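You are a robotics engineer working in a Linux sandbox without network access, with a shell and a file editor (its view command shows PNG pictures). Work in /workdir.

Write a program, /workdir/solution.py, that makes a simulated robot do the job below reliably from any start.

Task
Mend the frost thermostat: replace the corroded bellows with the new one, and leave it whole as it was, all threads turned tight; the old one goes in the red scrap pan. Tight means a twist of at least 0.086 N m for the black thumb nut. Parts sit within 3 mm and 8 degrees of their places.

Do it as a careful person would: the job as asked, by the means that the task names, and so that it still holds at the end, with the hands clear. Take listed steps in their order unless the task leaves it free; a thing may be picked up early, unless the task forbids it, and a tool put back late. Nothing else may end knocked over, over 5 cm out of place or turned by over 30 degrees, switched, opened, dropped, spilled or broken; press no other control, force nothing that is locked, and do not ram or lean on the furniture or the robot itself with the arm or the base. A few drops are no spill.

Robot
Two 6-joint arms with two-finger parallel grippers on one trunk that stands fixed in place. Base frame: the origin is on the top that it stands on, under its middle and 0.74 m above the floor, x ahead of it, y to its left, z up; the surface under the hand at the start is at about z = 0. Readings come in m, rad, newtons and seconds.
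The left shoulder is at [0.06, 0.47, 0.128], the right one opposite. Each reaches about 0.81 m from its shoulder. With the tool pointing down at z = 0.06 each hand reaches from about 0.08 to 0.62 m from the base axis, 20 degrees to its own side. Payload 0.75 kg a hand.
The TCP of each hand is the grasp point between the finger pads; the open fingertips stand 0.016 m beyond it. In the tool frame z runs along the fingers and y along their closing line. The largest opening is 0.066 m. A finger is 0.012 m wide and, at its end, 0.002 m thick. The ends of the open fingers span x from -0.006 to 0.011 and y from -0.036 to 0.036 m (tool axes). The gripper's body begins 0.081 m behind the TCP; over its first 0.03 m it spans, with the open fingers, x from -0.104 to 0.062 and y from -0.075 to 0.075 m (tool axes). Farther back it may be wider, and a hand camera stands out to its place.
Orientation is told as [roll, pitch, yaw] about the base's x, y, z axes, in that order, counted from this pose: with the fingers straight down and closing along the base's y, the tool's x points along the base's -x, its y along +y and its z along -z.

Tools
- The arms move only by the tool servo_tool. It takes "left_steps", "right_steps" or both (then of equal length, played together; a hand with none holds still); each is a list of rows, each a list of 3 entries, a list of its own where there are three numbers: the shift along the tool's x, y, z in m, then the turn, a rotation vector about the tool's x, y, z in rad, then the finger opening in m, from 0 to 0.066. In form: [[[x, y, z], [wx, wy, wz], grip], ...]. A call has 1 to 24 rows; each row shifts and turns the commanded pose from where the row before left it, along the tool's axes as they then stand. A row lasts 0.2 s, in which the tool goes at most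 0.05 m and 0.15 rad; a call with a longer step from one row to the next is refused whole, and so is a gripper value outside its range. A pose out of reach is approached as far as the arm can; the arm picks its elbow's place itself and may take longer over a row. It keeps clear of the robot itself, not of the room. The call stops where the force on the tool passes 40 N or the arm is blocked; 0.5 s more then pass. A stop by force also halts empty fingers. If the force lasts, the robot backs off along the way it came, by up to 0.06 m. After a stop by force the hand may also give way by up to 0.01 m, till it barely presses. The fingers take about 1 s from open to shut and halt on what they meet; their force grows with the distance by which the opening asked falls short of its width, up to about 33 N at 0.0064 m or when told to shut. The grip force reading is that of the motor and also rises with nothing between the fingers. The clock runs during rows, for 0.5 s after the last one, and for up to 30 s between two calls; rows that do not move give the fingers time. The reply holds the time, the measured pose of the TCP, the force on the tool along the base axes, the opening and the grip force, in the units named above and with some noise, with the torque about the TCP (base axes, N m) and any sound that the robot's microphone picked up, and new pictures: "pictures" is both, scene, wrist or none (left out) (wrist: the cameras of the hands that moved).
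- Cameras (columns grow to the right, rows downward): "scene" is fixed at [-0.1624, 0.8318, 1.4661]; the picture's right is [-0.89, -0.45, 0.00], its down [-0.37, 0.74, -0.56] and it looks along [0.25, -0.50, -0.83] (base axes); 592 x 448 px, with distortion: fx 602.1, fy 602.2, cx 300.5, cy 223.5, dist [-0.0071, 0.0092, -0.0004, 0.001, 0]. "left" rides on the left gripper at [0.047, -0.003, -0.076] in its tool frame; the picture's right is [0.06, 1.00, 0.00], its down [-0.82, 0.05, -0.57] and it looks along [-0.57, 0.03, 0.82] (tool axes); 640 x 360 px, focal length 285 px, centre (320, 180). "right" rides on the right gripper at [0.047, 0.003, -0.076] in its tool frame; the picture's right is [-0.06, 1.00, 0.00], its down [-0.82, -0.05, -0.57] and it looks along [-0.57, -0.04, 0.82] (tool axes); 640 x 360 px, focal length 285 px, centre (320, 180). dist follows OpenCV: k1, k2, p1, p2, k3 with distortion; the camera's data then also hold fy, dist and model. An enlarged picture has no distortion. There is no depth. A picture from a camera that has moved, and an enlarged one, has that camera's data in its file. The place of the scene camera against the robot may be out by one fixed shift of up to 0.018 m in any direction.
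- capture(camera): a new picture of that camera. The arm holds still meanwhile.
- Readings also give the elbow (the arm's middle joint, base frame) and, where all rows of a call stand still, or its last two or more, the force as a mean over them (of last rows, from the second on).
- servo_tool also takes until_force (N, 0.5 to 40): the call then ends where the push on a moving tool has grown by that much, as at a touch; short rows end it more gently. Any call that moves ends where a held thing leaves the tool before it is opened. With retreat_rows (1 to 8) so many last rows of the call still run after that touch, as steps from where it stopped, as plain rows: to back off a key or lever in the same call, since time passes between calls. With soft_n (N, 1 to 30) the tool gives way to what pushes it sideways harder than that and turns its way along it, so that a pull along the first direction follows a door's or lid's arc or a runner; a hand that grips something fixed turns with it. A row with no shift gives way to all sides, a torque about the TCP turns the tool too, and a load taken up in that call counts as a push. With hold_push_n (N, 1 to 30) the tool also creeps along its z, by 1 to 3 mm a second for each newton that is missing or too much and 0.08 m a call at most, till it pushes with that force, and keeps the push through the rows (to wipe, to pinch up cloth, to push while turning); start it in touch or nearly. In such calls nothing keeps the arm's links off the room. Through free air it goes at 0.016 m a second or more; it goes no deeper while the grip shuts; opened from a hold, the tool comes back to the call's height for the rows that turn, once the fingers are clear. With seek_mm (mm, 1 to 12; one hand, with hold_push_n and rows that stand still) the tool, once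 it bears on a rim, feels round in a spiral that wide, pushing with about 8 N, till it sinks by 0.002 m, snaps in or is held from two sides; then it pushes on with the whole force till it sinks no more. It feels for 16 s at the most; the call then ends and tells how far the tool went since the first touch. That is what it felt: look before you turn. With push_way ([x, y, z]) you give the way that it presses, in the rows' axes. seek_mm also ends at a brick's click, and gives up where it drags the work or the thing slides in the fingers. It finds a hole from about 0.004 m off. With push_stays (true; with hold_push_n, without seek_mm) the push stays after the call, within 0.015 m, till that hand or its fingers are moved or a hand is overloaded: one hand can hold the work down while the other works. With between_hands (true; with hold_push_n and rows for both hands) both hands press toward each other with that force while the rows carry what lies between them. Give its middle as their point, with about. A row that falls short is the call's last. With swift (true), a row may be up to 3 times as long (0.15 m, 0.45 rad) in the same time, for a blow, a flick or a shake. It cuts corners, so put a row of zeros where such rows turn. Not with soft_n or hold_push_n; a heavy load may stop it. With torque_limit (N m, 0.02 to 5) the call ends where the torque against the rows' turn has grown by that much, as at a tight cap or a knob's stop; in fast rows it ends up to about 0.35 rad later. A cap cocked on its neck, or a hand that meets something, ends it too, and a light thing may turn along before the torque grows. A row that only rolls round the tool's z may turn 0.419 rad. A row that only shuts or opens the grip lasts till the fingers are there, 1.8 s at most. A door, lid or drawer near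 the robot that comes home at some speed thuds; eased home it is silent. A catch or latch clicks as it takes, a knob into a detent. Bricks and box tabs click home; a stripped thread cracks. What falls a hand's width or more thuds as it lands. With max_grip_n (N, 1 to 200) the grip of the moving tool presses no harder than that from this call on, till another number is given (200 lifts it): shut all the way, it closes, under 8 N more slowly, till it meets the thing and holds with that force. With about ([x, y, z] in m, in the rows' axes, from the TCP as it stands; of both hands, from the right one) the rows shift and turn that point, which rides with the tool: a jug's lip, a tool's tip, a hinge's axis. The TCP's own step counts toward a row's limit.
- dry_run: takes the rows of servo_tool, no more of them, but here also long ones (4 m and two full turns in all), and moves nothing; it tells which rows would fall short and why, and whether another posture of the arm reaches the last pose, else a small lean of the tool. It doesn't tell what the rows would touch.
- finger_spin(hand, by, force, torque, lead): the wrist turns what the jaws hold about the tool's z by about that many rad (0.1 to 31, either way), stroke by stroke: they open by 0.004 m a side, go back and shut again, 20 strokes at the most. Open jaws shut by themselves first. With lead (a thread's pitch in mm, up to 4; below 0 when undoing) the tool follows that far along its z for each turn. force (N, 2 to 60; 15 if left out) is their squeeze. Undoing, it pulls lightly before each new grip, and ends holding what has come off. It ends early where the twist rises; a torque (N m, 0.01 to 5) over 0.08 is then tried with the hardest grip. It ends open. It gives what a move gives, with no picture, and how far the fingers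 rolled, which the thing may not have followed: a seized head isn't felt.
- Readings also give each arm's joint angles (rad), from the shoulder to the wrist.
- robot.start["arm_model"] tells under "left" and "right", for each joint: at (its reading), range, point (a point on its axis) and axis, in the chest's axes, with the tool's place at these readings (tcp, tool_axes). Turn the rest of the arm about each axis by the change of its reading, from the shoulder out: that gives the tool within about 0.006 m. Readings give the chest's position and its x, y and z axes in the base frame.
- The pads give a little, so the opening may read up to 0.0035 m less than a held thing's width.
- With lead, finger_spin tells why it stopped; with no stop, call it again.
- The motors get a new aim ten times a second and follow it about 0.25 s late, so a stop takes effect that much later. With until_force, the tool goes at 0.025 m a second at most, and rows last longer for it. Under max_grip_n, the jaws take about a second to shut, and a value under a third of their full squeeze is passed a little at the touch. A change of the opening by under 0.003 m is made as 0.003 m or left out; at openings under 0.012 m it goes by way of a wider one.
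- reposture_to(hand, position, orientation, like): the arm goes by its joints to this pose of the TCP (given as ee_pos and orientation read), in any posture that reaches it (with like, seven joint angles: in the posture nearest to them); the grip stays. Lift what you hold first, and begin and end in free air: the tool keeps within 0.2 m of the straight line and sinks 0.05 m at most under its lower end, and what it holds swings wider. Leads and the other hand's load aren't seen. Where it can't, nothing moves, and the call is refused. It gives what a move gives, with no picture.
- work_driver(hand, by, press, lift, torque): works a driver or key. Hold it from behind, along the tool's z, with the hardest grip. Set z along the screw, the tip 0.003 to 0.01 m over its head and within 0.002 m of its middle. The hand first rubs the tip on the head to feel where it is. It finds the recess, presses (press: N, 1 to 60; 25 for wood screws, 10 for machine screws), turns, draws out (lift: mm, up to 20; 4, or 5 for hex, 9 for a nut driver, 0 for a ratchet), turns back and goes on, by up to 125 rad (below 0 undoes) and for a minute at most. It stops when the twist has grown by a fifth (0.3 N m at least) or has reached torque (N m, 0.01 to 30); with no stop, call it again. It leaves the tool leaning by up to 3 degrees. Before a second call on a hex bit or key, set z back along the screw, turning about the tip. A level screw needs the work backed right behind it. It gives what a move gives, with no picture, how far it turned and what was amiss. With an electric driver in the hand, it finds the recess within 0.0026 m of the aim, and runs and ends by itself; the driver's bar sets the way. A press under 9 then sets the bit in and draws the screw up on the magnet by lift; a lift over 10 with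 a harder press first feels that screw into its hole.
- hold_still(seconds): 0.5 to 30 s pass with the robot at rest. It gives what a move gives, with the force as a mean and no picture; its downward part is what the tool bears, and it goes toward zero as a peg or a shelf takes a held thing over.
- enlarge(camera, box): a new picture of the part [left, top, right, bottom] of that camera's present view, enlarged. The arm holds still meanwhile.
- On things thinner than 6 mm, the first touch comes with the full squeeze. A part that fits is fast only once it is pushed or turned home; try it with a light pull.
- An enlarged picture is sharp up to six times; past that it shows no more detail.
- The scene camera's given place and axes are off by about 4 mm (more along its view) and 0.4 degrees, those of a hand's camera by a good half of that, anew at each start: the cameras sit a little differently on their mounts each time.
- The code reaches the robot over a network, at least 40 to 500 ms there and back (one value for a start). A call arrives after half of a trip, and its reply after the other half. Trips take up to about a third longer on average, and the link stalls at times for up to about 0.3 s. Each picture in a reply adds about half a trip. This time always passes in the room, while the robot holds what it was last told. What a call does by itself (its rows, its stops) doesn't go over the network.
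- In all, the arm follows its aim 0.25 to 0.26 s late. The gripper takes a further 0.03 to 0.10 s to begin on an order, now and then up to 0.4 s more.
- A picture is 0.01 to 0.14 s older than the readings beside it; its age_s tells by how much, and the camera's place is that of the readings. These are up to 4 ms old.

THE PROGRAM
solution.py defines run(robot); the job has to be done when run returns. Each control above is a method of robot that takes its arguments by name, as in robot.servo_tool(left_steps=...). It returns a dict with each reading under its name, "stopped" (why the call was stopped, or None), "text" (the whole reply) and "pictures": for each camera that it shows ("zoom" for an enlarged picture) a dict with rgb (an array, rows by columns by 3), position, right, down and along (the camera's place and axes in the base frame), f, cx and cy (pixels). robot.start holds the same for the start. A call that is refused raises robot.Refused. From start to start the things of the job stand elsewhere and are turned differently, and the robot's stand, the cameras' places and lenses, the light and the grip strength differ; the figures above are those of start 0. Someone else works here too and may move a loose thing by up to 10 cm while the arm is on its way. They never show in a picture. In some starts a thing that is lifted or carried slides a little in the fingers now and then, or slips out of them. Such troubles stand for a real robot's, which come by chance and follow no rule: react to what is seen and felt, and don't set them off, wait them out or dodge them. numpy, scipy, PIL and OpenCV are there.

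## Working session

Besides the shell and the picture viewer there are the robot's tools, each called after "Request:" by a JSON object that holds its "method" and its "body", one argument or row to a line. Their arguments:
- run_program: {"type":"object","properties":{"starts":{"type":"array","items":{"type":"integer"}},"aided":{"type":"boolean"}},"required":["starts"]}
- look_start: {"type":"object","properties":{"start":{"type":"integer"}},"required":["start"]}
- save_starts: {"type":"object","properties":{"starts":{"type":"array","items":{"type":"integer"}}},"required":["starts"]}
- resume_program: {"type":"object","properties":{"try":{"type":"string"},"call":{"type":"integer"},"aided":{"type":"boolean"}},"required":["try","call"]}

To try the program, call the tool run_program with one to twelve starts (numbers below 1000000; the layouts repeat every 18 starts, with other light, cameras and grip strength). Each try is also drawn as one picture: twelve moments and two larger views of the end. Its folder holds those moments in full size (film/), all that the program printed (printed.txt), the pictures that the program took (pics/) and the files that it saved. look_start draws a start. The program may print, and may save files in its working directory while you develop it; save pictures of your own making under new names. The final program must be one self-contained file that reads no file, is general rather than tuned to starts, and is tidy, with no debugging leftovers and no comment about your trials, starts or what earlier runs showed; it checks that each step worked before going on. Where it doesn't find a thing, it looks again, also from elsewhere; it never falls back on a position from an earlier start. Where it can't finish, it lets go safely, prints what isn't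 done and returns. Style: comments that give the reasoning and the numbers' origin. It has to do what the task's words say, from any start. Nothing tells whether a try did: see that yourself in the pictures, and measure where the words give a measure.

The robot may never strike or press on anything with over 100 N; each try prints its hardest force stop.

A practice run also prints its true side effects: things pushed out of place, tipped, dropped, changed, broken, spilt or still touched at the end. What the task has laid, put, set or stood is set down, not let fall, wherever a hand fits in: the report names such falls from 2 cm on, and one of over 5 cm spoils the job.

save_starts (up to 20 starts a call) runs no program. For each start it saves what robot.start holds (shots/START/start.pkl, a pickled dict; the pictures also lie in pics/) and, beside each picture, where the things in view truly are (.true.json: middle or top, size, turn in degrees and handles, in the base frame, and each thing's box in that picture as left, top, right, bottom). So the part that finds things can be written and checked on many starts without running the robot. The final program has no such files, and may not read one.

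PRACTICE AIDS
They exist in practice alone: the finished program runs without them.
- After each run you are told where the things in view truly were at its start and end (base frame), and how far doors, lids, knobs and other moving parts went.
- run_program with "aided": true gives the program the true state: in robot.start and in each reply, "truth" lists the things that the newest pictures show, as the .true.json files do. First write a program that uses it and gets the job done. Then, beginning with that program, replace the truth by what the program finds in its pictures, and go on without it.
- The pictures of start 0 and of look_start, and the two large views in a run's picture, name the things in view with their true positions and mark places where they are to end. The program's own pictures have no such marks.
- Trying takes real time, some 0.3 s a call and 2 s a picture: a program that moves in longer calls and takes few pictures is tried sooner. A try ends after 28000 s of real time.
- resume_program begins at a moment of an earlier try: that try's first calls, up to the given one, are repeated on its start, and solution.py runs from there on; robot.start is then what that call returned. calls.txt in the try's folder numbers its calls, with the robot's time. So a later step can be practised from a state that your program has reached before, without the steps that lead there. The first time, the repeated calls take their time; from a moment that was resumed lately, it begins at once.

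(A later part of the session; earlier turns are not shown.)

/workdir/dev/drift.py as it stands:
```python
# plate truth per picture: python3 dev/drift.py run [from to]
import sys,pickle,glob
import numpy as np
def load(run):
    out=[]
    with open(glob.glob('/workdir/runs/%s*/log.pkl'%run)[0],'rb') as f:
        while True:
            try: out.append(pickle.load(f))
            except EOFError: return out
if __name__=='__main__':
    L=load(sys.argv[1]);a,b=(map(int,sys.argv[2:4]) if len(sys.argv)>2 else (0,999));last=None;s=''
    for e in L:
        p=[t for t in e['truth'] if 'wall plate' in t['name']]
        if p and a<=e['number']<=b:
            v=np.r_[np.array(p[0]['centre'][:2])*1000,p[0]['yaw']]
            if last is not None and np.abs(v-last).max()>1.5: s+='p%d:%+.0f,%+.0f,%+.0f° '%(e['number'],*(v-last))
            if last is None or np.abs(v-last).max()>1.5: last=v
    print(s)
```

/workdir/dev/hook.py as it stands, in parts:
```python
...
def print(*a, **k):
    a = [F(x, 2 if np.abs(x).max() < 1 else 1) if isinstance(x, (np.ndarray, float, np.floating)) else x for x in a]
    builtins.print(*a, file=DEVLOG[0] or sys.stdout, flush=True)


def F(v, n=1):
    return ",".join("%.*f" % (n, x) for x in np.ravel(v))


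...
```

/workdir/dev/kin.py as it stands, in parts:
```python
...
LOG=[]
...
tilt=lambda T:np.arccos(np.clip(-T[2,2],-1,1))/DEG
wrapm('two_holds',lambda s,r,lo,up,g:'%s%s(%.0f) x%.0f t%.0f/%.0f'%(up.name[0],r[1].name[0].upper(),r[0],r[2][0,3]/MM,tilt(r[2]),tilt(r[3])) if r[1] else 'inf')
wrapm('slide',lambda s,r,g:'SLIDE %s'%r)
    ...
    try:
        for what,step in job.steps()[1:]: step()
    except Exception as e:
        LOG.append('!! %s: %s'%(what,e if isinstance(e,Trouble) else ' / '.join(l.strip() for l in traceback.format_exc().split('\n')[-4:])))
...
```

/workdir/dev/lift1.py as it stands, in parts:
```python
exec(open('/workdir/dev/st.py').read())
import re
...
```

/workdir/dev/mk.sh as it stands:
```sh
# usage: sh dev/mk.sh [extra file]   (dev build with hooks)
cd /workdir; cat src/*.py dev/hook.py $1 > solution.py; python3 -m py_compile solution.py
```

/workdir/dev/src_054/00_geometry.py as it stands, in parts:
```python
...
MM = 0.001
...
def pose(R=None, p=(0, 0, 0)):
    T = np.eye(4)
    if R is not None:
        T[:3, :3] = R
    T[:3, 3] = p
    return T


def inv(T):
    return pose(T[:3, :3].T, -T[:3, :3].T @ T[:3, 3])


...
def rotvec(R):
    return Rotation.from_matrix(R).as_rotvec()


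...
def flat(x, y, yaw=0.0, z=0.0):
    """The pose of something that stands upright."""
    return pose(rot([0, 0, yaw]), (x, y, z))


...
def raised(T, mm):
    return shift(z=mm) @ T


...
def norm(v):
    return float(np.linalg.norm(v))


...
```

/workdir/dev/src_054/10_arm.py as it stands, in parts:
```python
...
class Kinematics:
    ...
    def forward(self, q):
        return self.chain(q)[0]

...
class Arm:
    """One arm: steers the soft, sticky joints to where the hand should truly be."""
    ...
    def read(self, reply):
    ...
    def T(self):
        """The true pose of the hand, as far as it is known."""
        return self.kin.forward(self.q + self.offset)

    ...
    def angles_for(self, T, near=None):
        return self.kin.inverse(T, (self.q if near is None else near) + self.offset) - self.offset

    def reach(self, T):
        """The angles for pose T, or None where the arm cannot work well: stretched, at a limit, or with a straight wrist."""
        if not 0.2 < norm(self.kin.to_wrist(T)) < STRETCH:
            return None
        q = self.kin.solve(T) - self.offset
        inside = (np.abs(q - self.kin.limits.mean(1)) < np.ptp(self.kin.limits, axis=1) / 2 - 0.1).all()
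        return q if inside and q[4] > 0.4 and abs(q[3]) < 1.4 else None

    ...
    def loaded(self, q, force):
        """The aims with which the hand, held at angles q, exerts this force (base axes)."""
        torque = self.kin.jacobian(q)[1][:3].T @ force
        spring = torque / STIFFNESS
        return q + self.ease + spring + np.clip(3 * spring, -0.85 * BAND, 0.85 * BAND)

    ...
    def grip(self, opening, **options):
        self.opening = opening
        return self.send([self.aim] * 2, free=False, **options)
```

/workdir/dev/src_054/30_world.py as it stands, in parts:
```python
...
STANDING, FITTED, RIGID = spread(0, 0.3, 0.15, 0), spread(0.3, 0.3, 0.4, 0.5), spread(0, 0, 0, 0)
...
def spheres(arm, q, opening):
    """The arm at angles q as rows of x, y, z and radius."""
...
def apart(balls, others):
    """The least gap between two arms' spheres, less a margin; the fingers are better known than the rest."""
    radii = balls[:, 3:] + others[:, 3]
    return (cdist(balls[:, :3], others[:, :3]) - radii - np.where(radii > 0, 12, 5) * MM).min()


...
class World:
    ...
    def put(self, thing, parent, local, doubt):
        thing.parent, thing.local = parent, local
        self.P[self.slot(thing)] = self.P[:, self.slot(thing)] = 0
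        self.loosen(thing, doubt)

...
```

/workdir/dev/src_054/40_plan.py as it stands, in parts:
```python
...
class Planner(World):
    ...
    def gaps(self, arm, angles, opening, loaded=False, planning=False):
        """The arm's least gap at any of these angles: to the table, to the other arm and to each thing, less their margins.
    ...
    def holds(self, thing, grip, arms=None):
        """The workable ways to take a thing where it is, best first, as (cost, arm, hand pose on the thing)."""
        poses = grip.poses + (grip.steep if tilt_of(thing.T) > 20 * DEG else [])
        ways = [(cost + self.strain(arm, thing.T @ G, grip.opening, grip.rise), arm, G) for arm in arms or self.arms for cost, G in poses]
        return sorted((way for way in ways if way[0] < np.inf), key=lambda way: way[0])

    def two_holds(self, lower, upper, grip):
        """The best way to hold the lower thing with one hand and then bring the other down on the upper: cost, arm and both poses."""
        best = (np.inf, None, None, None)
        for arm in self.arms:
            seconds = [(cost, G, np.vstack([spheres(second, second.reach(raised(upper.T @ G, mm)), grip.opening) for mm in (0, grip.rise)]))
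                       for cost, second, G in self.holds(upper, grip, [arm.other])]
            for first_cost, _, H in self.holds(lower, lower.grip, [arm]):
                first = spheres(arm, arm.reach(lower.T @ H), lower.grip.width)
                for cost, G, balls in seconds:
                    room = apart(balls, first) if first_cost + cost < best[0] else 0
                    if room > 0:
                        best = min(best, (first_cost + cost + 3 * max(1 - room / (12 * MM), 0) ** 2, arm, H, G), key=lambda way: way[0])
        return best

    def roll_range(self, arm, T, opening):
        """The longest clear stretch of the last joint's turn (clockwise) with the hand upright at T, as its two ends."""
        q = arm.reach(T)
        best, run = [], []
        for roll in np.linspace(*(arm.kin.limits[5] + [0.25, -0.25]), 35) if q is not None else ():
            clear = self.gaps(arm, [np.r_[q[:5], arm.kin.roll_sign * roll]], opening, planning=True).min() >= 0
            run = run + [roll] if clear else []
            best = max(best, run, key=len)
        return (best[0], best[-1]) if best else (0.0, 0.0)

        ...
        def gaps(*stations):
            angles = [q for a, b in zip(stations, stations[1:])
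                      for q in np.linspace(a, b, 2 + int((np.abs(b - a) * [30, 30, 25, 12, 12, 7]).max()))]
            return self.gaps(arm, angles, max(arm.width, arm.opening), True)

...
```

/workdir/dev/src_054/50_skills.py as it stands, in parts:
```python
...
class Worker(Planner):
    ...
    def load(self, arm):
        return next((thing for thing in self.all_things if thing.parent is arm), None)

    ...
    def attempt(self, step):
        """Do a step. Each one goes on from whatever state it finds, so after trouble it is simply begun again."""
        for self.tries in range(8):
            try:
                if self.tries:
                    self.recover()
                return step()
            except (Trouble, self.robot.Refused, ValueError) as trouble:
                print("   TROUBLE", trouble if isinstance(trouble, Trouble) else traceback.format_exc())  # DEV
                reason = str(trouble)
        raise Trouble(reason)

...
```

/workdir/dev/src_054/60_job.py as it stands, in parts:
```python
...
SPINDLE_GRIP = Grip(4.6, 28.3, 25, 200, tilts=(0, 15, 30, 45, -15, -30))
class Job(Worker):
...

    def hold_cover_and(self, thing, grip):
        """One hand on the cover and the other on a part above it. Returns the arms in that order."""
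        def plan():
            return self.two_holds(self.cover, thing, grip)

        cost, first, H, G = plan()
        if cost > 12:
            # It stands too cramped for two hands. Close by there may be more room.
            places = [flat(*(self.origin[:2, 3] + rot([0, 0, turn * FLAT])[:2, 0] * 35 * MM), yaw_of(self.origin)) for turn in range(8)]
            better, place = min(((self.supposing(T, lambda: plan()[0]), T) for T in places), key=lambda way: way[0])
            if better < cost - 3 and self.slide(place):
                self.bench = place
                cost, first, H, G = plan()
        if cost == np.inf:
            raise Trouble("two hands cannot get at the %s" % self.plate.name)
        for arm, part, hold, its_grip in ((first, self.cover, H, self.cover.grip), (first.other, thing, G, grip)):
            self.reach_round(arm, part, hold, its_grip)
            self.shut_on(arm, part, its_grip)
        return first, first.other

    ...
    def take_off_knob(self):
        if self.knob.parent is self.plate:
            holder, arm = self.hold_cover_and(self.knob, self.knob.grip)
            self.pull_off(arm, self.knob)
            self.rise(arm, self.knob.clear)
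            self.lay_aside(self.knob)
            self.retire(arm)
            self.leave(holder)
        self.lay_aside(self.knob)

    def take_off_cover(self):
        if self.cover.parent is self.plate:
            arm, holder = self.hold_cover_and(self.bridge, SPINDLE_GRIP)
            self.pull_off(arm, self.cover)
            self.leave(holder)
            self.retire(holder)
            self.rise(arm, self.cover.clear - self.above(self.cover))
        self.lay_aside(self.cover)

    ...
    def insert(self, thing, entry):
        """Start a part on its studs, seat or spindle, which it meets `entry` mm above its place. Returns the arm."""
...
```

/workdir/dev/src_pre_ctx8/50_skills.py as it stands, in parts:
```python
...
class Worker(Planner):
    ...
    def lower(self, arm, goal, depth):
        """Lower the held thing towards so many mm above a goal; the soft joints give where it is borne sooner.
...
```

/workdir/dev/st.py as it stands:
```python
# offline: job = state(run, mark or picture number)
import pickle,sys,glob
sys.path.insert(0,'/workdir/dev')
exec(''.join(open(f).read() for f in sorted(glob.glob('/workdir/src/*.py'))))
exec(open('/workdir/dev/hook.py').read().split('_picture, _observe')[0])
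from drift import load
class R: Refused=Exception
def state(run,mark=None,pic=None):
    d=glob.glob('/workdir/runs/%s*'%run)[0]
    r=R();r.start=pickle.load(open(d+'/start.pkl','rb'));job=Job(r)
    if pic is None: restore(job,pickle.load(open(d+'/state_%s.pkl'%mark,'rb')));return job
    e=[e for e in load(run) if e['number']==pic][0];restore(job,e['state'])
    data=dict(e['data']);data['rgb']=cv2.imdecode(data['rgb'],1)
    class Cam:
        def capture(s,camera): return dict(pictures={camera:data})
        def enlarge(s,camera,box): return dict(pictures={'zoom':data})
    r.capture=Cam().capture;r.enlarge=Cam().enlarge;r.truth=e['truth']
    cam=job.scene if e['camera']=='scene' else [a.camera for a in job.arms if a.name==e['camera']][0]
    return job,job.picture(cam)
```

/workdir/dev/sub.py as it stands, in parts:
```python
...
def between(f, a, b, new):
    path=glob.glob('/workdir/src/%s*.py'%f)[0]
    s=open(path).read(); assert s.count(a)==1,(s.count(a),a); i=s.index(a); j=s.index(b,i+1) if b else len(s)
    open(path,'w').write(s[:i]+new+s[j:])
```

```bash
cd /workdir && cat > /tmp/x.py <<'E'

RESUME, FIRST, LAST = None, 0, 0


def extra(job):
    rng = np.random.default_rng(0)
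    out = []
    for n in range(14):
        job.put(job.plate, None, flat(rng.uniform(0.15, 0.38), rng.uniform(-0.1, 0.1), rng.uniform(-np.pi, np.pi)), STANDING)
        pairs = []
        for arm in job.arms:
            for c1, _, H in job.holds(job.cover, job.cover.grip, [arm])[:30]:
                qa = arm.reach(job.cover.T @ H); A = spheres(arm, qa, 0.055)
                for c2, b, G in job.holds(job.bridge, SPINDLE_GRIP, [arm.other])[:40:3]:
                    qb = b.reach(job.bridge.T @ G)
                    if 0 < apart(A, spheres(b, qb, 0.0046)) < 0.03: pairs.append((arm, qa, qb))
        for i in rng.permutation(len(pairs))[:12]:
            arm, qa, qb = pairs[i]; b = arm.other
            seq = {arm: [arm.aim, arm.reach(raised(arm.kin.forward(qa), 30)), qa, qa, qa], b: [b.aim, b.rest, b.rest, b.reach(raised(b.kin.forward(qb), 40)), qb]}
            if any(q is None for s in seq.values() for q in s): continue
            for f in range(0, 37, 2):
                seq[arm].append(arm.loaded(qa, np.array([0, 0, f]))); seq[b].append(b.loaded(qb, np.array([0, 0, -f - 2])))
            rows = {}
            for a, s in seq.items():
                P = [a.kin.forward(q) for q in s]
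                rows[a.name + "_steps"] = [[D[:3, 3].tolist(), rotvec(D[:3, :3]).tolist(), 0.055 if a is arm else 0.0] for D in [inv(A) @ B for A, B in zip(P, P[1:])]]
            try: text = job.robot.dry_run(**rows)["text"]
            except Exception as e: text = "refused %s" % e
            g = [apart(spheres(arm, x, 0.055), spheres(b, y, 0.0046)) / MM for x, y in zip(seq[arm][1:], seq[b][1:])]
            out.append(dict(arm=arm.name, a=seq[arm], b=seq[b], text=text, g=g))
            print(text.replace("\n", " || ")[:420]); print("    ", F(g, 0))
    pickle.dump(out, open("dry.pkl", "wb"))
E
sh dev/mk.sh /tmp/x.py
```

```text
(no output)
```

Request:
{"method": "run_program", "body": {
  "starts": [1],
  "aided": true
}}

```text
start 1: the program ran to its end; ended at 0 s after 0 calls; force stops 0; side effects: none; picture: runs/056_start1/film.png
truly, at the start (base frame, m): thermostat wall plate middle [0.259, -0.13, 0.025], turned -57.0 degrees; new bellows middle [0.159, 0.094, 0.015], turned -69.0 degrees; vented cover middle [0.259, -0.13, 0.034], turned -57.0 degrees; temperature knob middle [0.263, -0.136, 0.067], turned -57.0 degrees; red scrap pan top [0.29, -0.32, 0.004], turned -90.0 degrees; spares tray middle [0.159, 0.094, 0.012], turned -69.0 degrees; scrap pan middle [0.29, -0.32, 0.015], turned -90.0 degrees; leaflet middle [0.656, 0.024, 0.133], turned -97.0 degrees
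truly, at the end (base frame, m): thermostat wall plate middle [0.259, -0.13, 0.025], turned -57.0 degrees; new bellows middle [0.159, 0.094, 0.015], turned -69.0 degrees; vented cover middle [0.259, -0.13, 0.034], turned -57.0 degrees; temperature knob middle [0.263, -0.136, 0.067], turned -57.0 degrees; red scrap pan top [0.29, -0.32, 0.004], turned -90.0 degrees; spares tray middle [0.159, 0.094, 0.012], turned -69.0 degrees; scrap pan middle [0.29, -0.32, 0.015], turned -90.0 degrees; leaflet middle [0.656, 0.024, 0.133], turned -97.0 degrees
```

```bash
cd /workdir && wc -l runs/056_start1/dev.txt; cut -c1-330 runs/056_start1/dev.txt | head -40
```

```text
2 runs/056_start1/dev.txt
MARK 0 call 0 t 0
END calls 0 pictures 0 real 337
```

```bash
cd /workdir && python3 - <<'E'
s=open('/tmp/x.py').read()
s=s.replace("    out = []\n","    out = []\n    job.put(job.knob, None, flat(0.7, 0.7), STANDING)\n").replace("range(14)","range(8)").replace("[:12]","[:16]")
open('/tmp/x.py','w').write(s)
E
cat > /tmp/a.py <<'E'
exec(open('/workdir/dev/st.py').read())
job=state('056_start1',0)
job.robot.dry_run=lambda **k: dict(text='x')
exec(open('/tmp/x.py').read().replace("range(8)","range(1)").replace('"dry.pkl"','"/tmp/dry.pkl"'))
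extra(job)
E
OMP_NUM_THREADS=1 python3 /tmp/a.py | head -12; sh dev/mk.sh /tmp/x.py
```

```text
(no output)
```

```bash
cd /workdir && cat > /tmp/a.py <<'E'
exec(open('/workdir/dev/st.py').read())
job=state('056_start1',0)
job.put(job.knob, None, flat(0.7, 0.7), STANDING)
job.put(job.plate, None, flat(0.25,0,1), STANDING)
for arm in job.arms:
    print(len(job.holds(job.cover, job.cover.grip, [arm])), len(job.holds(job.bridge, SPINDLE_GRIP, [arm])), job.gaps(arm,[arm.reach(job.cover.T@job.cover.grip.poses[0][1])],0.066,planning=True), [t.name for t in job.things])
E
OMP_NUM_THREADS=1 python3 /tmp/a.py | head -12; grep -n "def print" -A3 dev/hook.py
```

```text
63 115 0.0,0.3,0.0,0.0,0.0,0.0,1.0,0.0,0.0,1.0,0.2 ['thermostat', 'corroded bellows', 'bridge', 'cover', 'knob', 'thumb nut', 'thumb nut', "post's foot", 'post']
35 110 0.0,0.3,0.0,0.0,0.0,0.0,1.0,0.0,0.0,1.0,0.2 ['thermostat', 'corroded bellows', 'bridge', 'cover', 'knob', 'thumb nut', 'thumb nut', "post's foot", 'post']
10:def print(*a, **k):
11-    a = [F(x, 2 if np.abs(x).max() < 1 else 1) if isinstance(x, (np.ndarray, float, np.floating)) else x for x in a]
12-    builtins.print(*a, file=DEVLOG[0] or sys.stdout, flush=True)
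13-
```

```bash
cd /workdir && python3 - <<'E'
s=open('/tmp/x.py').read()
a=s.index("        for arm in job.arms:\n            for c1"); b=s.index("        for i in rng.perm")
s=s[:a]+'''        for arm in job.arms:
            b = arm.other
            firsts, seconds = job.holds(job.cover, job.cover.grip, [arm]), job.holds(job.bridge, SPINDLE_GRIP, [b])
            for _ in range(400 if firsts and seconds else 0):
                qa = arm.reach(job.cover.T @ firsts[rng.integers(len(firsts))][2]); qb = b.reach(job.bridge.T @ seconds[rng.integers(len(seconds))][2])
                if 0 < apart(spheres(arm, qa, 0.055), spheres(b, qb, 0.0046)) < 0.03: pairs.append((arm, qa, qb))
'''+s[b:]
open('/tmp/x.py','w').write(s)
E
cat > /tmp/a.py <<'E'
exec(open('/workdir/dev/st.py').read())
job=state('056_start1',0)
job.robot.dry_run=lambda **k: dict(text='x')
exec(open('/tmp/x.py').read().replace("range(8)","range(1)").replace('"dry.pkl"','"/tmp/dry.pkl"'))
extra(job)
E
time OMP_NUM_THREADS=1 python3 /tmp/a.py | head -12; sh dev/mk.sh /tmp/x.py
```

```text
x
     204,212,12,20,20,17,13,9,6,3,1,0,0,1,3,6,5,2,-0,-3,-6,-8,-11
x
     348,364,35,16,14,13,13,14,16,15,15,16,17,20,21,23,18,12,7,1,-4,-10,-16
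x
     345,359,6,11,8,5,6,8,9,9,10,9,7,5,3,1,3,1,2,0,-1,-1,1
x
     346,362,5,8,14,16,14,13,11,8,6,4,2,1,-2,1,1,2,-1,-1,0,2,5
x
     348,364,10,16,21,14,9,7,6,4,3,2,2,1,-1,-2,-3,-5,-4,-4,-4,-2,-0
x
     205,214,1,14,13,9,1,-3,-7,-11,-13,-13,-13,-11,-10,-12,-16,-19,-23,-25,-28,-30,-31Traceback (most recent call last):
  File "/tmp/a.py", line 5, in <module>
    extra(job)
    ~~~~~^^^^^
  File "<string>", line 32, in extra
  File "<string>", line 12, in print
BrokenPipeError: [Errno 32] Broken pipe
Exception ignored on flushing sys.stdout:
BrokenPipeError: [Errno 32] Broken pipe

real	0m4.307s
user	0m4.259s
sys	0m0.044s
```

Request:
{"method": "run_program", "body": {
  "starts": [1],
  "aided": true
}}

```text
start 1: the program ran to its end; ended at 43 s after 100 calls; force stops 0; side effects: none; picture: runs/057_start1/film.png
truly, at the start (base frame, m): thermostat wall plate middle [0.259, -0.13, 0.025], turned -57.0 degrees; new bellows middle [0.159, 0.094, 0.015], turned -69.0 degrees; vented cover middle [0.259, -0.13, 0.034], turned -57.0 degrees; temperature knob middle [0.263, -0.136, 0.067], turned -57.0 degrees; red scrap pan top [0.29, -0.32, 0.004], turned -90.0 degrees; spares tray middle [0.159, 0.094, 0.012], turned -69.0 degrees; scrap pan middle [0.29, -0.32, 0.015], turned -90.0 degrees; leaflet middle [0.656, 0.024, 0.133], turned -97.0 degrees
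truly, at the end (base frame, m): thermostat wall plate middle [0.259, -0.13, 0.025], turned -57.0 degrees; new bellows middle [0.159, 0.094, 0.015], turned -69.0 degrees; vented cover middle [0.259, -0.13, 0.034], turned -57.0 degrees; temperature knob middle [0.263, -0.136, 0.067], turned -57.0 degrees; red scrap pan top [0.29, -0.32, 0.004], turned -90.0 degrees; spares tray middle [0.159, 0.094, 0.012], turned -69.0 degrees; scrap pan middle [0.29, -0.32, 0.015], turned -90.0 degrees; leaflet middle [0.656, 0.024, 0.133], turned -97.0 degrees
```

```bash
cd /workdir && cut -c1-260 runs/057_start1/dev.txt | head -14; cat > /tmp/a.py <<'E'
import pickle,re,numpy as np
out=pickle.load(open('/workdir/runs/057_start1/dry.pkl','rb'))
ok=[];bad=[]
for o in out:
    m=[int(x) for x in re.findall(r'row (\d+): the arm would meet the other',o['text'])]
    other='fall short' in o['text'] and not m
    if m: k=min(m); bad.append((k,round(o['g'][k-2]),round(o['g'][k-1]), round(min(o['g'][:k]))))
    elif not other: ok.append(round(min(o['g'])))
    else: print(o['text'][:200])
print(sorted(ok));print(sorted(bad,key=lambda b:b[2]))
E
python3 /tmp/a.py
```

```text
MARK 0 call 0 t 0
left hand would fall short: row 1 (row 1: the arm is stretched; short by 0.14 m and 2.74 rad; another posture of the arm reaches the last pose)
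     204,212,12,20,20,17,13,9,6,3,1,0,0,1,3,6,5,2,-0,-3,-6,-8,-11
every row is in reach
     348,364,35,16,14,13,13,14,16,15,15,16,17,20,21,23,18,12,7,1,-4,-10,-16
right hand would fall short: row 1, 2, 3, 4, 5, 6, 7, 8, 9, 10, 11, 12, 13, 14, 15, 16, 17, 18, 19, 20, 21, 22, 23 (row 1: joint 6 at its end (1 is at the shoulder); short by 0.136 m and 0.89 rad; another posture of the arm reaches the last pose)
     345,359,6,11,8,5,6,8,9,9,10,9,7,5,3,1,3,1,2,0,-1,-1,1
every row is in reach
     346,362,5,8,14,16,14,13,11,8,6,4,2,1,-2,1,1,2,-1,-1,0,2,5
every row is in reach
     348,364,10,16,21,14,9,7,6,4,3,2,2,1,-1,-2,-3,-5,-4,-4,-4,-2,-0
left hand would fall short: row 1 (row 1: the arm is stretched; short by 0.137 m and 2.74 rad; another posture of the arm reaches the last pose)
     205,214,1,14,13,9,1,-3,-7,-11,-13,-13,-13,-11,-10,-12,-16,-19,-23,-25,-28,-30,-31
left hand would fall short: row 1 (row 1: the arm is stretched; short by 0.104 m and 2.059 rad; another posture of the arm reaches the last pose)
left hand would fall short: row 1 (row 1: the arm is stretched; short by 0.14 m and 2.74 rad; another posture of the arm reaches the last pose)
right hand would fall short: row 1, 2, 3, 4, 5, 6, 7, 8, 9, 10, 11, 12, 13, 14, 15, 16, 17, 18, 19, 20, 21, 22, 23 (row 1: joint 6 at its end (1 is at the shoulder); short by 0.136 m and 0.89 rad; ano
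left hand would fall short: row 1 (row 1: the arm is stretched; short by 0.137 m and 2.74 rad; another posture of the arm reaches the last pose)
left hand would fall short: row 1 (row 1: the arm is stretched; short by 0.104 m and 2.059 rad; another posture of the arm reaches the last pose)
right hand would fall short: row 1, 2, 3, 4, 5, 6, 7, 8, 9, 10, 11, 12, 13, 14, 15, 16, 17, 18, 19, 20, 21, 22, 23 (row 1: joint 6 at its end (1 is at the shoulder); short by 0.133 m and 0.873 rad; an
right hand would fall short: row 1, 2, 3, 4, 5, 6, 7, 8, 9, 10, 11, 12, 13, 14, 15, 16, 17, 18, 19, 20, 21, 22, 23 (row 1: joint 6 at its end (1 is at the shoulder); short by 0.134 m and 0.89 rad; ano
left hand would fall short: row 1 (row 1: the arm is stretched; short by 0.143 m and 2.74 rad; another posture of the arm reaches the last pose)
right hand would fall short: row 1, 2, 3, 4, 5, 6, 7, 8, 9, 10, 11, 12, 13, 14, 15, 16, 17, 18, 19, 20, 21, 22, 23 (row 1: joint 6 at its end (1 is at the shoulder); short by 0.136 m and 0.89 rad; ano
right hand would fall short: row 1, 2, 3, 4, 5, 6, 7, 8, 9, 10, 11, 12, 13, 14, 15, 16, 17, 18, 19, 20, 21, 22, 23 (row 1: joint 6 at its end (1 is at the shoulder); short by 0.133 m and 0.873 rad; an
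left hand would fall short: row 1 (row 1: the arm is stretched; short by 0.14 m and 2.74 rad; another posture of the arm reaches the last pose)
right hand would fall short: row 1, 2, 3, 4, 5, 6, 7, 8, 9, 10, 11, 12, 13, 14, 15, 16, 17, 18, 19, 20, 21, 22, 23 (row 1: joint 6 at its end (1 is at the shoulder); short by 0.125 m and 0.803 rad; an
left hand would fall short: row 1, 2, 3, 4, 5, 6, 7, 8, 9, 10, 11, 12, 13, 14, 15, 16, 17, 18, 19, 20, 21, 22, 23 (row 1: joint 6 at its end (1 is at the shoulder); short by 0.038 m and 0.401 rad; ano
left hand would fall short: row 1, 2, 3, 4, 5, 6, 7, 8, 9, 10, 11, 12, 13, 14, 15, 16, 17, 18, 19, 20, 21, 22, 23 (row 1: joint 6 at its end (1 is at the shoulder); short by 0.039 m and 0.419 rad; ano
left hand would fall short: row 1, 2, 3, 4, 5, 6, 7, 8, 9, 10, 11, 12, 13, 14, 15, 16, 17, 18, 19, 20, 21, 22, 23 (row 1: joint 6 at its end (1 is at the shoulder); short by 0.041 m and 0.419 rad; ano
left hand would fall short: row 22, 23 (row 22: the arm would meet the robot's body; short by 0.004 m and 0.017 rad; no clear posture reaches the last pose from here; it does with the tool turned by [
left hand would fall short: row 1, 2, 3, 4, 5, 6, 7, 8, 9, 10, 11, 12, 13, 14, 15, 16, 17, 18, 19, 20, 21, 22, 23 (row 1: joint 6 at its end (1 is at the shoulder); short by 0.038 m and 0.401 rad; ano
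left hand would fall short: row 1, 2, 3, 4, 5, 6, 7, 8, 9, 10, 11, 12, 13, 14, 15, 16, 17, 18, 19, 20, 21, 22, 23 (row 1: joint 6 at its end (1 is at the shoulder); short by 0.041 m and 0.419 rad; ano
left hand would fall short: row 1, 2, 3, 4, 5, 6, 7, 8, 9, 10, 11, 12, 13, 14, 15, 16, 17, 18, 19, 20, 21, 22, 23 (row 1: joint 6 at its end (1 is at the shoulder); short by 0.041 m and 0.419 rad; ano
left hand would fall short: row 1, 2, 3, 4, 5, 6, 7, 8, 9, 10, 11, 12, 13, 14, 15, 16, 17, 18, 19, 20, 21, 22, 23 (row 1: joint 6 at its end (1 is at the shoulder); short by 0.039 m and 0.419 rad; ano
left hand would fall short: row 1, 2, 3, 4, 5, 6, 7, 8, 9, 10, 11, 12, 13, 14, 15, 16, 17, 18, 19, 20, 21, 22, 23 (row 1: joint 6 at its end (1 is at the shoulder); short by 0.038 m and 0.419 rad; ano
left hand would fall short: row 1, 2, 3, 4, 5, 6, 7, 8, 9, 10, 11, 12, 13, 14, 15, 16, 17, 18, 19, 20, 21, 22, 23 (row 1: joint 6 at its end (1 is at the shoulder); short by 0.038 m and 0.401 rad; ano
left hand would fall short: row 1, 2, 3, 4, 5, 6, 7, 8, 9, 10, 11, 12, 13, 14, 15, 16, 17, 18, 19, 20, 21, 22, 23 (row 1: joint 6 at its end (1 is at the shoulder); short by 0.041 m and 0.419 rad; ano
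left hand would fall short: row 1, 2, 3, 4, 5, 6, 7, 8, 9, 10, 11, 12, 13, 14, 15, 16, 17, 18, 19, 20, 21, 22, 23 (row 1: joint 6 at its end (1 is at the shoulder); short by 0.041 m and 0.419 rad; ano
left hand would fall short: row 1, 2, 3, 4, 5, 6, 7, 8, 9, 10, 11, 12, 13, 14, 15, 16, 17, 18, 19, 20, 21, 22, 23 (row 1: joint 6 at its end (1 is at the shoulder); short by 0.048 m and 0.942 rad; ano
left hand would fall short: row 1, 2, 3, 4, 5, 6, 7, 8, 9, 10, 11, 12, 13, 14, 15, 16, 17, 18, 19, 20, 21, 22, 23 (row 1: joint 6 at its end (1 is at the shoulder); short by 0.049 m and 0.995 rad; ano
left hand would fall short: row 1, 2, 3, 4, 5, 6, 7, 8, 9, 10, 11, 12, 13, 14, 15, 16, 17, 18, 19, 20, 21, 22, 23 (row 1: joint 6 at its end (1 is at the shoulder); short by 0.045 m and 0.908 rad; ano
left hand would fall short: row 1, 2, 3, 4, 5, 6, 7, 8, 9, 10, 11, 12, 13, 14, 15, 16, 17, 18, 19, 20, 21, 22, 23 (row 1: joint 6 at its end (1 is at the shoulder); short by 0.045 m and 0.908 rad; ano
left hand would fall short: row 1, 2, 3, 4, 5, 6, 7, 8, 9, 10, 11, 12, 13, 14, 15, 16, 17, 18, 19, 20, 21, 22, 23 (row 1: joint 6 at its end (1 is at the shoulder); short by 0.044 m and 0.908 rad; ano
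right hand would fall short: row 1, 2, 3, 4, 5, 6, 7, 8, 9, 10, 11, 12, 13, 14, 15, 16, 17, 18, 19, 20, 21, 22, 23 (row 1: joint 6 at its end (1 is at the shoulder); short by 0.172 m and 0.803 rad; an
right hand would fall short: row 19, 20, 21, 22, 23 (row 19: the arm would meet the robot's body; short by 0.005 m and 0.017 rad; another posture of the arm reaches the last pose)
right hand would fall short: row 20, 21, 22, 23 (row 20: the arm would meet the robot's body; short by 0.005 m and 0.017 rad; no clear posture reaches the last pose from here; it does with the tool tu
right hand would fall short: row 1, 2, 3, 4, 5, 6, 7, 8, 9, 10, 11, 12, 13, 14, 15, 16, 17, 18, 19, 20, 21, 22, 23 (row 1: joint 6 at its end (1 is at the shoulder); short by 0.134 m and 1.012 rad; an
right hand would fall short: row 1, 2, 3, 4, 5, 6, 7, 8, 9, 10, 11, 12, 13, 14, 15, 16, 17, 18, 19, 20, 21, 22, 23 (row 1: joint 6 at its end (1 is at the shoulder); short by 0.099 m and 0.75 rad; ano
left hand would fall short: row 3, 4, 5, 6, 7, 8, 9, 10, 11, 12, 13, 14, 15, 16, 17, 18, 19, 20, 21, 22, 23 (row 3: joint 6 at its end (1 is at the shoulder); short by 0.044 m and 0.279 rad; another p
left hand would fall short: row 3, 4, 5, 6, 7, 8, 9, 10, 11, 12, 13, 14, 15, 16, 17, 18, 19, 20, 21, 22, 23 (row 3: joint 6 at its end (1 is at the shoulder); short by 0.044 m and 0.279 rad; another p
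[-53, -51, -48, -48, -47, -46, -46, -42, -40, -40, -40, -39, -38, -37, -37, -37, -36, -32, -31, -31, -31, -28, -28, -27, -25, -25, -23, -21, -19, -18, -18, -16, -16, -15, -12, -12, -12, -12, -12, -11, -10, -10, -10, -10, -9, -8, -8, -8, -8, -6, -6, -6, -5, -5, -3, -3, -3, -2, -2, -2, -1, 0, 2, 3, 6]
[]
```

```bash
cd /workdir && cat > /tmp/x.py <<'E'

RESUME, FIRST, LAST = None, 0, 0


def extra(job):
    rng = np.random.default_rng(0)
    out = []
    job.put(job.knob, None, flat(0.7, 0.7), STANDING)
    for a in job.arms: a.stride(np.r_[a.q[0], a.rest[1:5], a.q[5]], a.rest, speed=0.15)
    arm, b = job.arms
    for n in range(9):
        job.put(job.plate, None, flat(rng.uniform(0.25, 0.33), rng.uniform(-0.05, 0.05), rng.uniform(-2.4, -0.7) + np.pi * (n % 2), 0.12), STANDING)
        firsts, seconds = job.holds(job.cover, job.cover.grip, [arm]), job.holds(job.bridge, SPINDLE_GRIP, [b])
        if not firsts or not seconds: continue
        best = []
        for _ in range(12):
            qb = b.reach(job.bridge.T @ seconds[rng.integers(len(seconds))][2])
            qs = [qa for qa in [arm.reach(job.cover.T @ H) for _, _, H in firsts] if -0.004 < apart(spheres(arm, qa, 0.055), spheres(b, qb, 0.0046)) < 0.012]
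            if len(qs) > len(best): best, bq = qs, qb
        if not best: continue
        b.opening = 0.0046
        b.stride(bq)
        for i in rng.permutation(len(best))[:10]:
            qa = best[i]
            T = arm.kin.forward(qa); to = (b.T - T)[:3, 3] * [1, 1, 0]; to /= norm(to)
            seq = [arm.aim] + list(np.linspace(arm.aim, arm.angles_for(pose(None, -0.04 * to) @ T, qa), 4)[1:]) + [arm.angles_for(pose(None, to * k * 0.0015 * (i % 2) + [0, 0, k * 0.005]) @ T, qa) for k in range(20)]
            P = [arm.kin.forward(q) for q in seq]
            rows = [[D[:3, 3].tolist(), rotvec(D[:3, :3]).tolist(), 0.055] for D in [inv(A) @ B for A, B in zip(P, P[1:])]]
            try: text = job.robot.dry_run(left_steps=rows)["text"]
            except Exception as e: text = "refused %s" % e
            g = [apart(spheres(arm, x, 0.055), spheres(b, b.aim, 0.0046)) / MM for x in seq[1:]]
            g2 = [apart(spheres(arm, x, 0.055), spheres(b, b.q, 0.0046)) / MM for x in seq[1:]]
            out.append(dict(a=seq, aim=b.aim, q=b.q, text=text, g=g, g2=g2))
    pickle.dump(out, open("dry.pkl", "wb"))
E
cat > /tmp/a.py <<'E'
exec(open('/workdir/dev/st.py').read())
job=state('056_start1',0)
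job.robot.dry_run=lambda **k: dict(text='x')
def stride(self,*t,**k): self.q=self.aim=t[-1]
Arm.stride=stride
exec(open('/tmp/x.py').read().replace('"dry.pkl"','"/tmp/dry.pkl"'))
extra(job)
o=pickle.load(open('/tmp/dry.pkl','rb'));print(len(o),[round(min(x['g'])) for x in o])
E
time OMP_NUM_THREADS=1 python3 /tmp/a.py | head -12; sh dev/mk.sh /tmp/x.py
```

```text
41 [-1, -4, -13, -15, -23, -10, -27, -35, -6, -47, -17, -26, -22, -19, -16, -5, -20, -24, -30, -54, -20, -47, -26, -8, -16, -16, -20, 6, 4, -1, -15, -19, -30, -58, -12, -23, -43, -38, 2, -26, -31]
real	0m10.563s
user	0m10.494s
sys	0m0.058s
```

Request:
{"method": "run_program", "body": {
  "starts": [1],
  "aided": true
}}

```text
start 1: the program ran to its end; ended at 72 s after 58 calls; force stops 0; side effects: none; picture: runs/058_start1/film.png
truly, at the start (base frame, m): thermostat wall plate middle [0.259, -0.13, 0.025], turned -57.0 degrees; new bellows middle [0.159, 0.094, 0.015], turned -69.0 degrees; vented cover middle [0.259, -0.13, 0.034], turned -57.0 degrees; temperature knob middle [0.263, -0.136, 0.067], turned -57.0 degrees; red scrap pan top [0.29, -0.32, 0.004], turned -90.0 degrees; spares tray middle [0.159, 0.094, 0.012], turned -69.0 degrees; scrap pan middle [0.29, -0.32, 0.015], turned -90.0 degrees; leaflet middle [0.656, 0.024, 0.133], turned -97.0 degrees
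truly, at the end (base frame, m): thermostat wall plate middle [0.259, -0.13, 0.025], turned -57.0 degrees; new bellows middle [0.159, 0.094, 0.015], turned -69.0 degrees; vented cover middle [0.259, -0.13, 0.034], turned -57.0 degrees; temperature knob middle [0.263, -0.136, 0.067], turned -57.0 degrees; red scrap pan top [0.29, -0.32, 0.004], turned -90.0 degrees; spares tray middle [0.159, 0.094, 0.012], turned -69.0 degrees; scrap pan middle [0.29, -0.32, 0.015], turned -90.0 degrees; leaflet middle [0.656, 0.024, 0.133], turned -97.0 degrees
```

```bash
cd /workdir && cat > /tmp/a.py <<'E'
import pickle,re,numpy as np
out=pickle.load(open('/workdir/runs/058_start1/dry.pkl','rb'))
ok=[];bad=[]
for o in out:
    m=[int(x) for x in re.findall(r'row (\d+): the arm would meet the other',o['text'])]
    other='fall short' in o['text'] and not m
    if m: k=min(m); bad.append((k,round(o['g'][k-2]),round(o['g'][k-1]), round(min(o['g'][:k])),round(o['g2'][k-1])))
    elif not other: ok.append(round(min(o['g'])))
    else: print(o['text'][:200])
print(sorted(ok));print(sorted(bad,key=lambda b:b[2]))
E
python3 /tmp/a.py
```

```text
[-54, -51, -47, -44, -38, -34, -32, -30, -29, -29, -27, -25, -25, -24, -22, -21, -21, -20, -20, -20, -19, -18, -16, -16, -14, -13, -13, -12, -12, -11, -9, -8, -7, -7, -4, -3, -2, 1, 8, 16]
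[(13, -8, -12, -17, -24)]
```

```bash
cd /workdir && cat dev/kin_extra.py; python3 - <<'E'
import sys
sys.path.insert(0,'/workdir/dev'); from sub import *
between('40','    def two_holds','    def roll_range','''    def two_holds(self, lower, upper, grip, pull):
        """The best way to hold the lower thing with one hand and then bring the other down on the upper: cost, arm and both poses.

        The hands are to pull the lower thing up against the upper with `pull` newtons. For that the soft joints must
        aim centimetres beyond, and the robot will not take aims at which its hands would meet.
        """
        def stages(arm, T, width, force):
            q = arm.reach(T)
            return [spheres(arm, q, width)] + [spheres(arm, arm.loaded(q, [0, 0, part * force]), width) for part in (0.5, 1)]

        best = (np.inf, None, None, None)
        for arm in self.arms:
            seconds = [(cost, G, np.vstack([spheres(second, second.reach(raised(upper.T @ G, mm)), grip.opening) for mm in (0, grip.rise)]),
                        stages(second, upper.T @ G, grip.width, -pull)) for cost, second, G in self.holds(upper, grip, [arm.other])]
            for first_cost, _, H in self.holds(lower, lower.grip, [arm]):
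                first = stages(arm, lower.T @ H, lower.grip.width, pull)
                for cost, G, balls, second in seconds:
                    room = apart(balls, first[0]) if first_cost + cost < best[0] else 0
                    if room > 0:
                        overlap = max(-min(map(apart, first, second)), 0)
                        self.last_overlap = overlap  # DEV
                        cost += first_cost + 3 * max(1 - room / (12 * MM), 0) ** 2 + (overlap / (10 * MM)) ** 2 * WEIGHT
                        if cost < best[0]: self.best_overlap = overlap  # DEV
                        best = min(best, (cost, arm, H, G), key=lambda way: way[0])
        return best

''')
sub('60','def hold_cover_and(self, thing, grip):','def hold_cover_and(self, thing, grip, pull):')
sub('60','self.two_holds(self.cover, thing, grip)','self.two_holds(self.cover, thing, grip, pull)')
sub('60','self.hold_cover_and(self.knob, self.knob.grip)','self.hold_cover_and(self.knob, self.knob.grip, -14)')
sub('60','self.hold_cover_and(self.bridge, SPINDLE_GRIP)','self.hold_cover_and(self.bridge, SPINDLE_GRIP, 14 + 4 * self.tries)')
E
cat > /tmp/two.py <<'E'
import sys
src=open('/workdir/dev/kin.py').read()
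src=src[:src.index("    try:\n        for what")]
src+='''    job.put(job.knob,None,flat(.7,.7),STANDING)
    line=[]
    for WEIGHT,pull in ((0,14),(1,14),(1,22)):
        t0=time.time();c,a,H,G=job.two_holds(job.cover,job.bridge,SPINDLE_GRIP,pull)
        line.append(LOG[-1]+' ov %.0f %.1fs'%(job.best_overlap/MM if a else -1,time.time()-t0))
    print(s,' | '.join(line),flush=True)
'''
exec(src.replace("lambda s,r,lo,up,g:","lambda s,r,lo,up,g,p:"))
E
sed -i 's/lambda s,r,lo,up,g:/lambda s,r,lo,up,g,p:/' dev/kin.py
export OMP_NUM_THREADS=1; (python3 /tmp/two.py 0 1 2 3 4 5 6 7 8 > /tmp/k0.txt 2>&1 &  python3 /tmp/two.py 9 10 11 12 13 14 15 16 17 > /tmp/k1.txt 2>&1; wait); cat /tmp/k0.txt /tmp/k1.txt
```

```text
if os.environ.get('DBG'):
    def route(self,arm,goal):
        try: return _route(self,arm,goal)
        except Trouble:
            names=['table','other']+[t.name for t in self.things]
            print(arm.T[:3,3],arm.T[:3,2],arm.other.T[:3,3],arm.other.T[:3,2],arm.kin.forward(goal)[:3,3],arm.q,goal)
            for tag,q in (('here',arm.q),('goal',goal)):
                for mm in (0,10,20,40,70,100):
                    print(tag,mm,{n:round(x*1000) for n,x in zip(names,self.gaps(arm,[arm.angles_for(raised(arm.kin.forward(q),mm),q)],arm.width,True)) if x<.013})
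            raise
    _route=Job.route;Job.route=route
0 bL(7) x-14 t30/30 ov 37 4.2s | bL(8) x-14 t30/45 ov 5 4.4s | bL(8) x-14 t30/45 ov 9 4.6s
1 bR(6) x26 t30/45 ov 11 2.4s | bL(7) x-14 t30/45 ov 6 2.6s | bR(7) x26 t30/45 ov 9 2.6s
2 bR(10) x36 t45/45 ov 0 2.0s | bR(10) x36 t45/45 ov 0 2.0s | bR(10) x36 t45/45 ov 0 2.0s
3 bR(6) x38 t30/30 ov 39 3.2s | bR(8) x38 t30/45 ov 4 3.3s | bR(8) x38 t30/45 ov 4 3.4s
4 bR(6) x26 t30/45 ov 9 2.4s | bR(7) x26 t30/45 ov 9 2.5s | bR(7) x26 t30/45 ov 8 2.6s
5 bL(6) x-14 t30/30 ov 47 3.2s | bL(7) x-14 t30/45 ov 8 3.4s | bL(7) x-14 t30/45 ov 6 3.4s
6 bR(6) x-14 t30/30 ov 37 5.1s | bR(7) x-14 t30/45 ov 5 5.3s | bR(7) x-14 t30/45 ov 6 5.4s
7 bR(6) x26 t30/45 ov 13 2.5s | bL(7) x-14 t30/45 ov 5 2.6s | bL(7) x-14 t30/45 ov 5 2.5s
8 bL(5) x-14 t30/30 ov 48 2.1s | bL(7) x-14 t30/45 ov 9 2.3s | bL(7) x-14 t30/45 ov 7 2.3s
9 bL(8) x38 t30/30 ov 32 3.8s | bL(9) x26 t30/45 ov 9 4.0s | bL(9) x26 t30/45 ov 11 4.2s
10 inf ov -1 2.5s | inf ov -1 2.4s | inf ov -1 2.5s
11 bL(6) x-14 t30/30 ov 45 2.5s | bL(7) x-26 t30/30 ov 0 2.6s | bL(7) x-14 t30/45 ov 7 2.5s
12 bL(6) x-14 t30/30 ov 38 4.6s | bL(7) x-14 t30/45 ov 6 4.8s | bL(7) x-14 t30/45 ov 7 4.8s
13 bR(6) x38 t30/30 ov 37 2.7s | bR(8) x38 t30/45 ov 3 2.8s | bR(8) x38 t30/45 ov 1 2.8s
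14 bL(6) x-14 t30/30 ov 44 2.9s | bL(7) x-14 t30/45 ov 8 3.0s | bL(7) x-14 t30/45 ov 6 3.0s
15 bL(6) x-14 t30/30 ov 44 4.3s | bL(7) x-14 t30/45 ov 8 4.6s | bL(6) x-14 t30/45 ov 7 4.5s
16 bL(6) x-14 t30/30 ov 45 2.8s | bL(7) x-14 t30/45 ov 7 2.8s | bL(7) x-14 t30/45 ov 5 2.7s
17 bR(6) x-26 t30/30 ov 35 4.4s | bR(7) x-26 t30/30 ov 0 4.6s | bR(7) x-26 t30/30 ov 0 4.6s
```

```bash
cd /workdir && cat > /tmp/a.py <<'E'
exec(open('/workdir/dev/st.py').read())
import re
job=state('057_start1',0)
out=pickle.load(open('/workdir/runs/057_start1/dry.pkl','rb'))
for o in out:
    for m in re.finditer(r"(left|right) hand would fall short: row [\d, ]+\(row (\d+): the arm would meet the robot's body",o['text']):
        arm=[a for a in job.arms if a.name==m[1]][0];k=int(m[2]);seq=o['a'] if o['arm']==m[1] else o['b']
        T=arm.kin.forward(seq[k]);T0=arm.kin.forward(seq[4])
        print(m[1],k,T[:3,3]/MM,T0[:3,3]/MM,T[:3,2],job.gaps(arm,[seq[k]],0.005)/MM, 'holder' if o['arm']!=m[1] else 'puller')
print('deep ok:')
for o in out:
    if 'every row' in o['text']:
        arm=[a for a in job.arms if a.name!=o['arm']][0];T=arm.kin.forward(o['b'][-1]);print(T[:3,3]/MM, job.gaps(arm,[o['b'][-1]],0.005)[0]/MM)
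E
OMP_NUM_THREADS=1 python3 /tmp/a.py | awk 'NR<8 || NR%4==0'
```

```text
left 22 132.6,1.2,9.1 152.5,-29.7,79.0 0.52,-0.20,-0.83 -9.7,343.1,-7.3,-7.8 holder
right 19 139.1,44.9,7.1 170.5,64.3,79.0 0.55,-0.12,-0.83 -11.9,101.3,3.2,-10.2 holder
right 20 142.7,37.1,5.1 170.7,62.7,79.0 0.55,0.04,-0.84 -13.8,96.2,-10.4,-11.2 holder
deep ok:
295.2,-1.2,-8.0 -27.0
305.7,-4.6,-1.5 -18.7
288.2,-4.8,1.8 -15.3
262.7,-14.3,-2.0 -20.8
311.4,-90.8,6.1 -12.9
281.0,-7.4,2.3 -14.6
326.1,-60.0,17.1 0.62
236.8,-87.6,23.6 6.7
221.9,-14.3,4.3 -14.6
204.9,-7.7,13.8 -4.9
160.3,26.6,3.5 -15.2
160.3,26.6,3.5 -15.2
273.1,-54.0,-9.5 -28.2
302.7,-136.0,15.0 -3.9
261.3,-57.1,-14.5 -33.4
314.5,-111.5,25.2 8.6
370.7,-91.9,-0.0 -19.0
358.4,-78.7,13.0 -5.9
365.0,-82.3,11.9 -7.1
```

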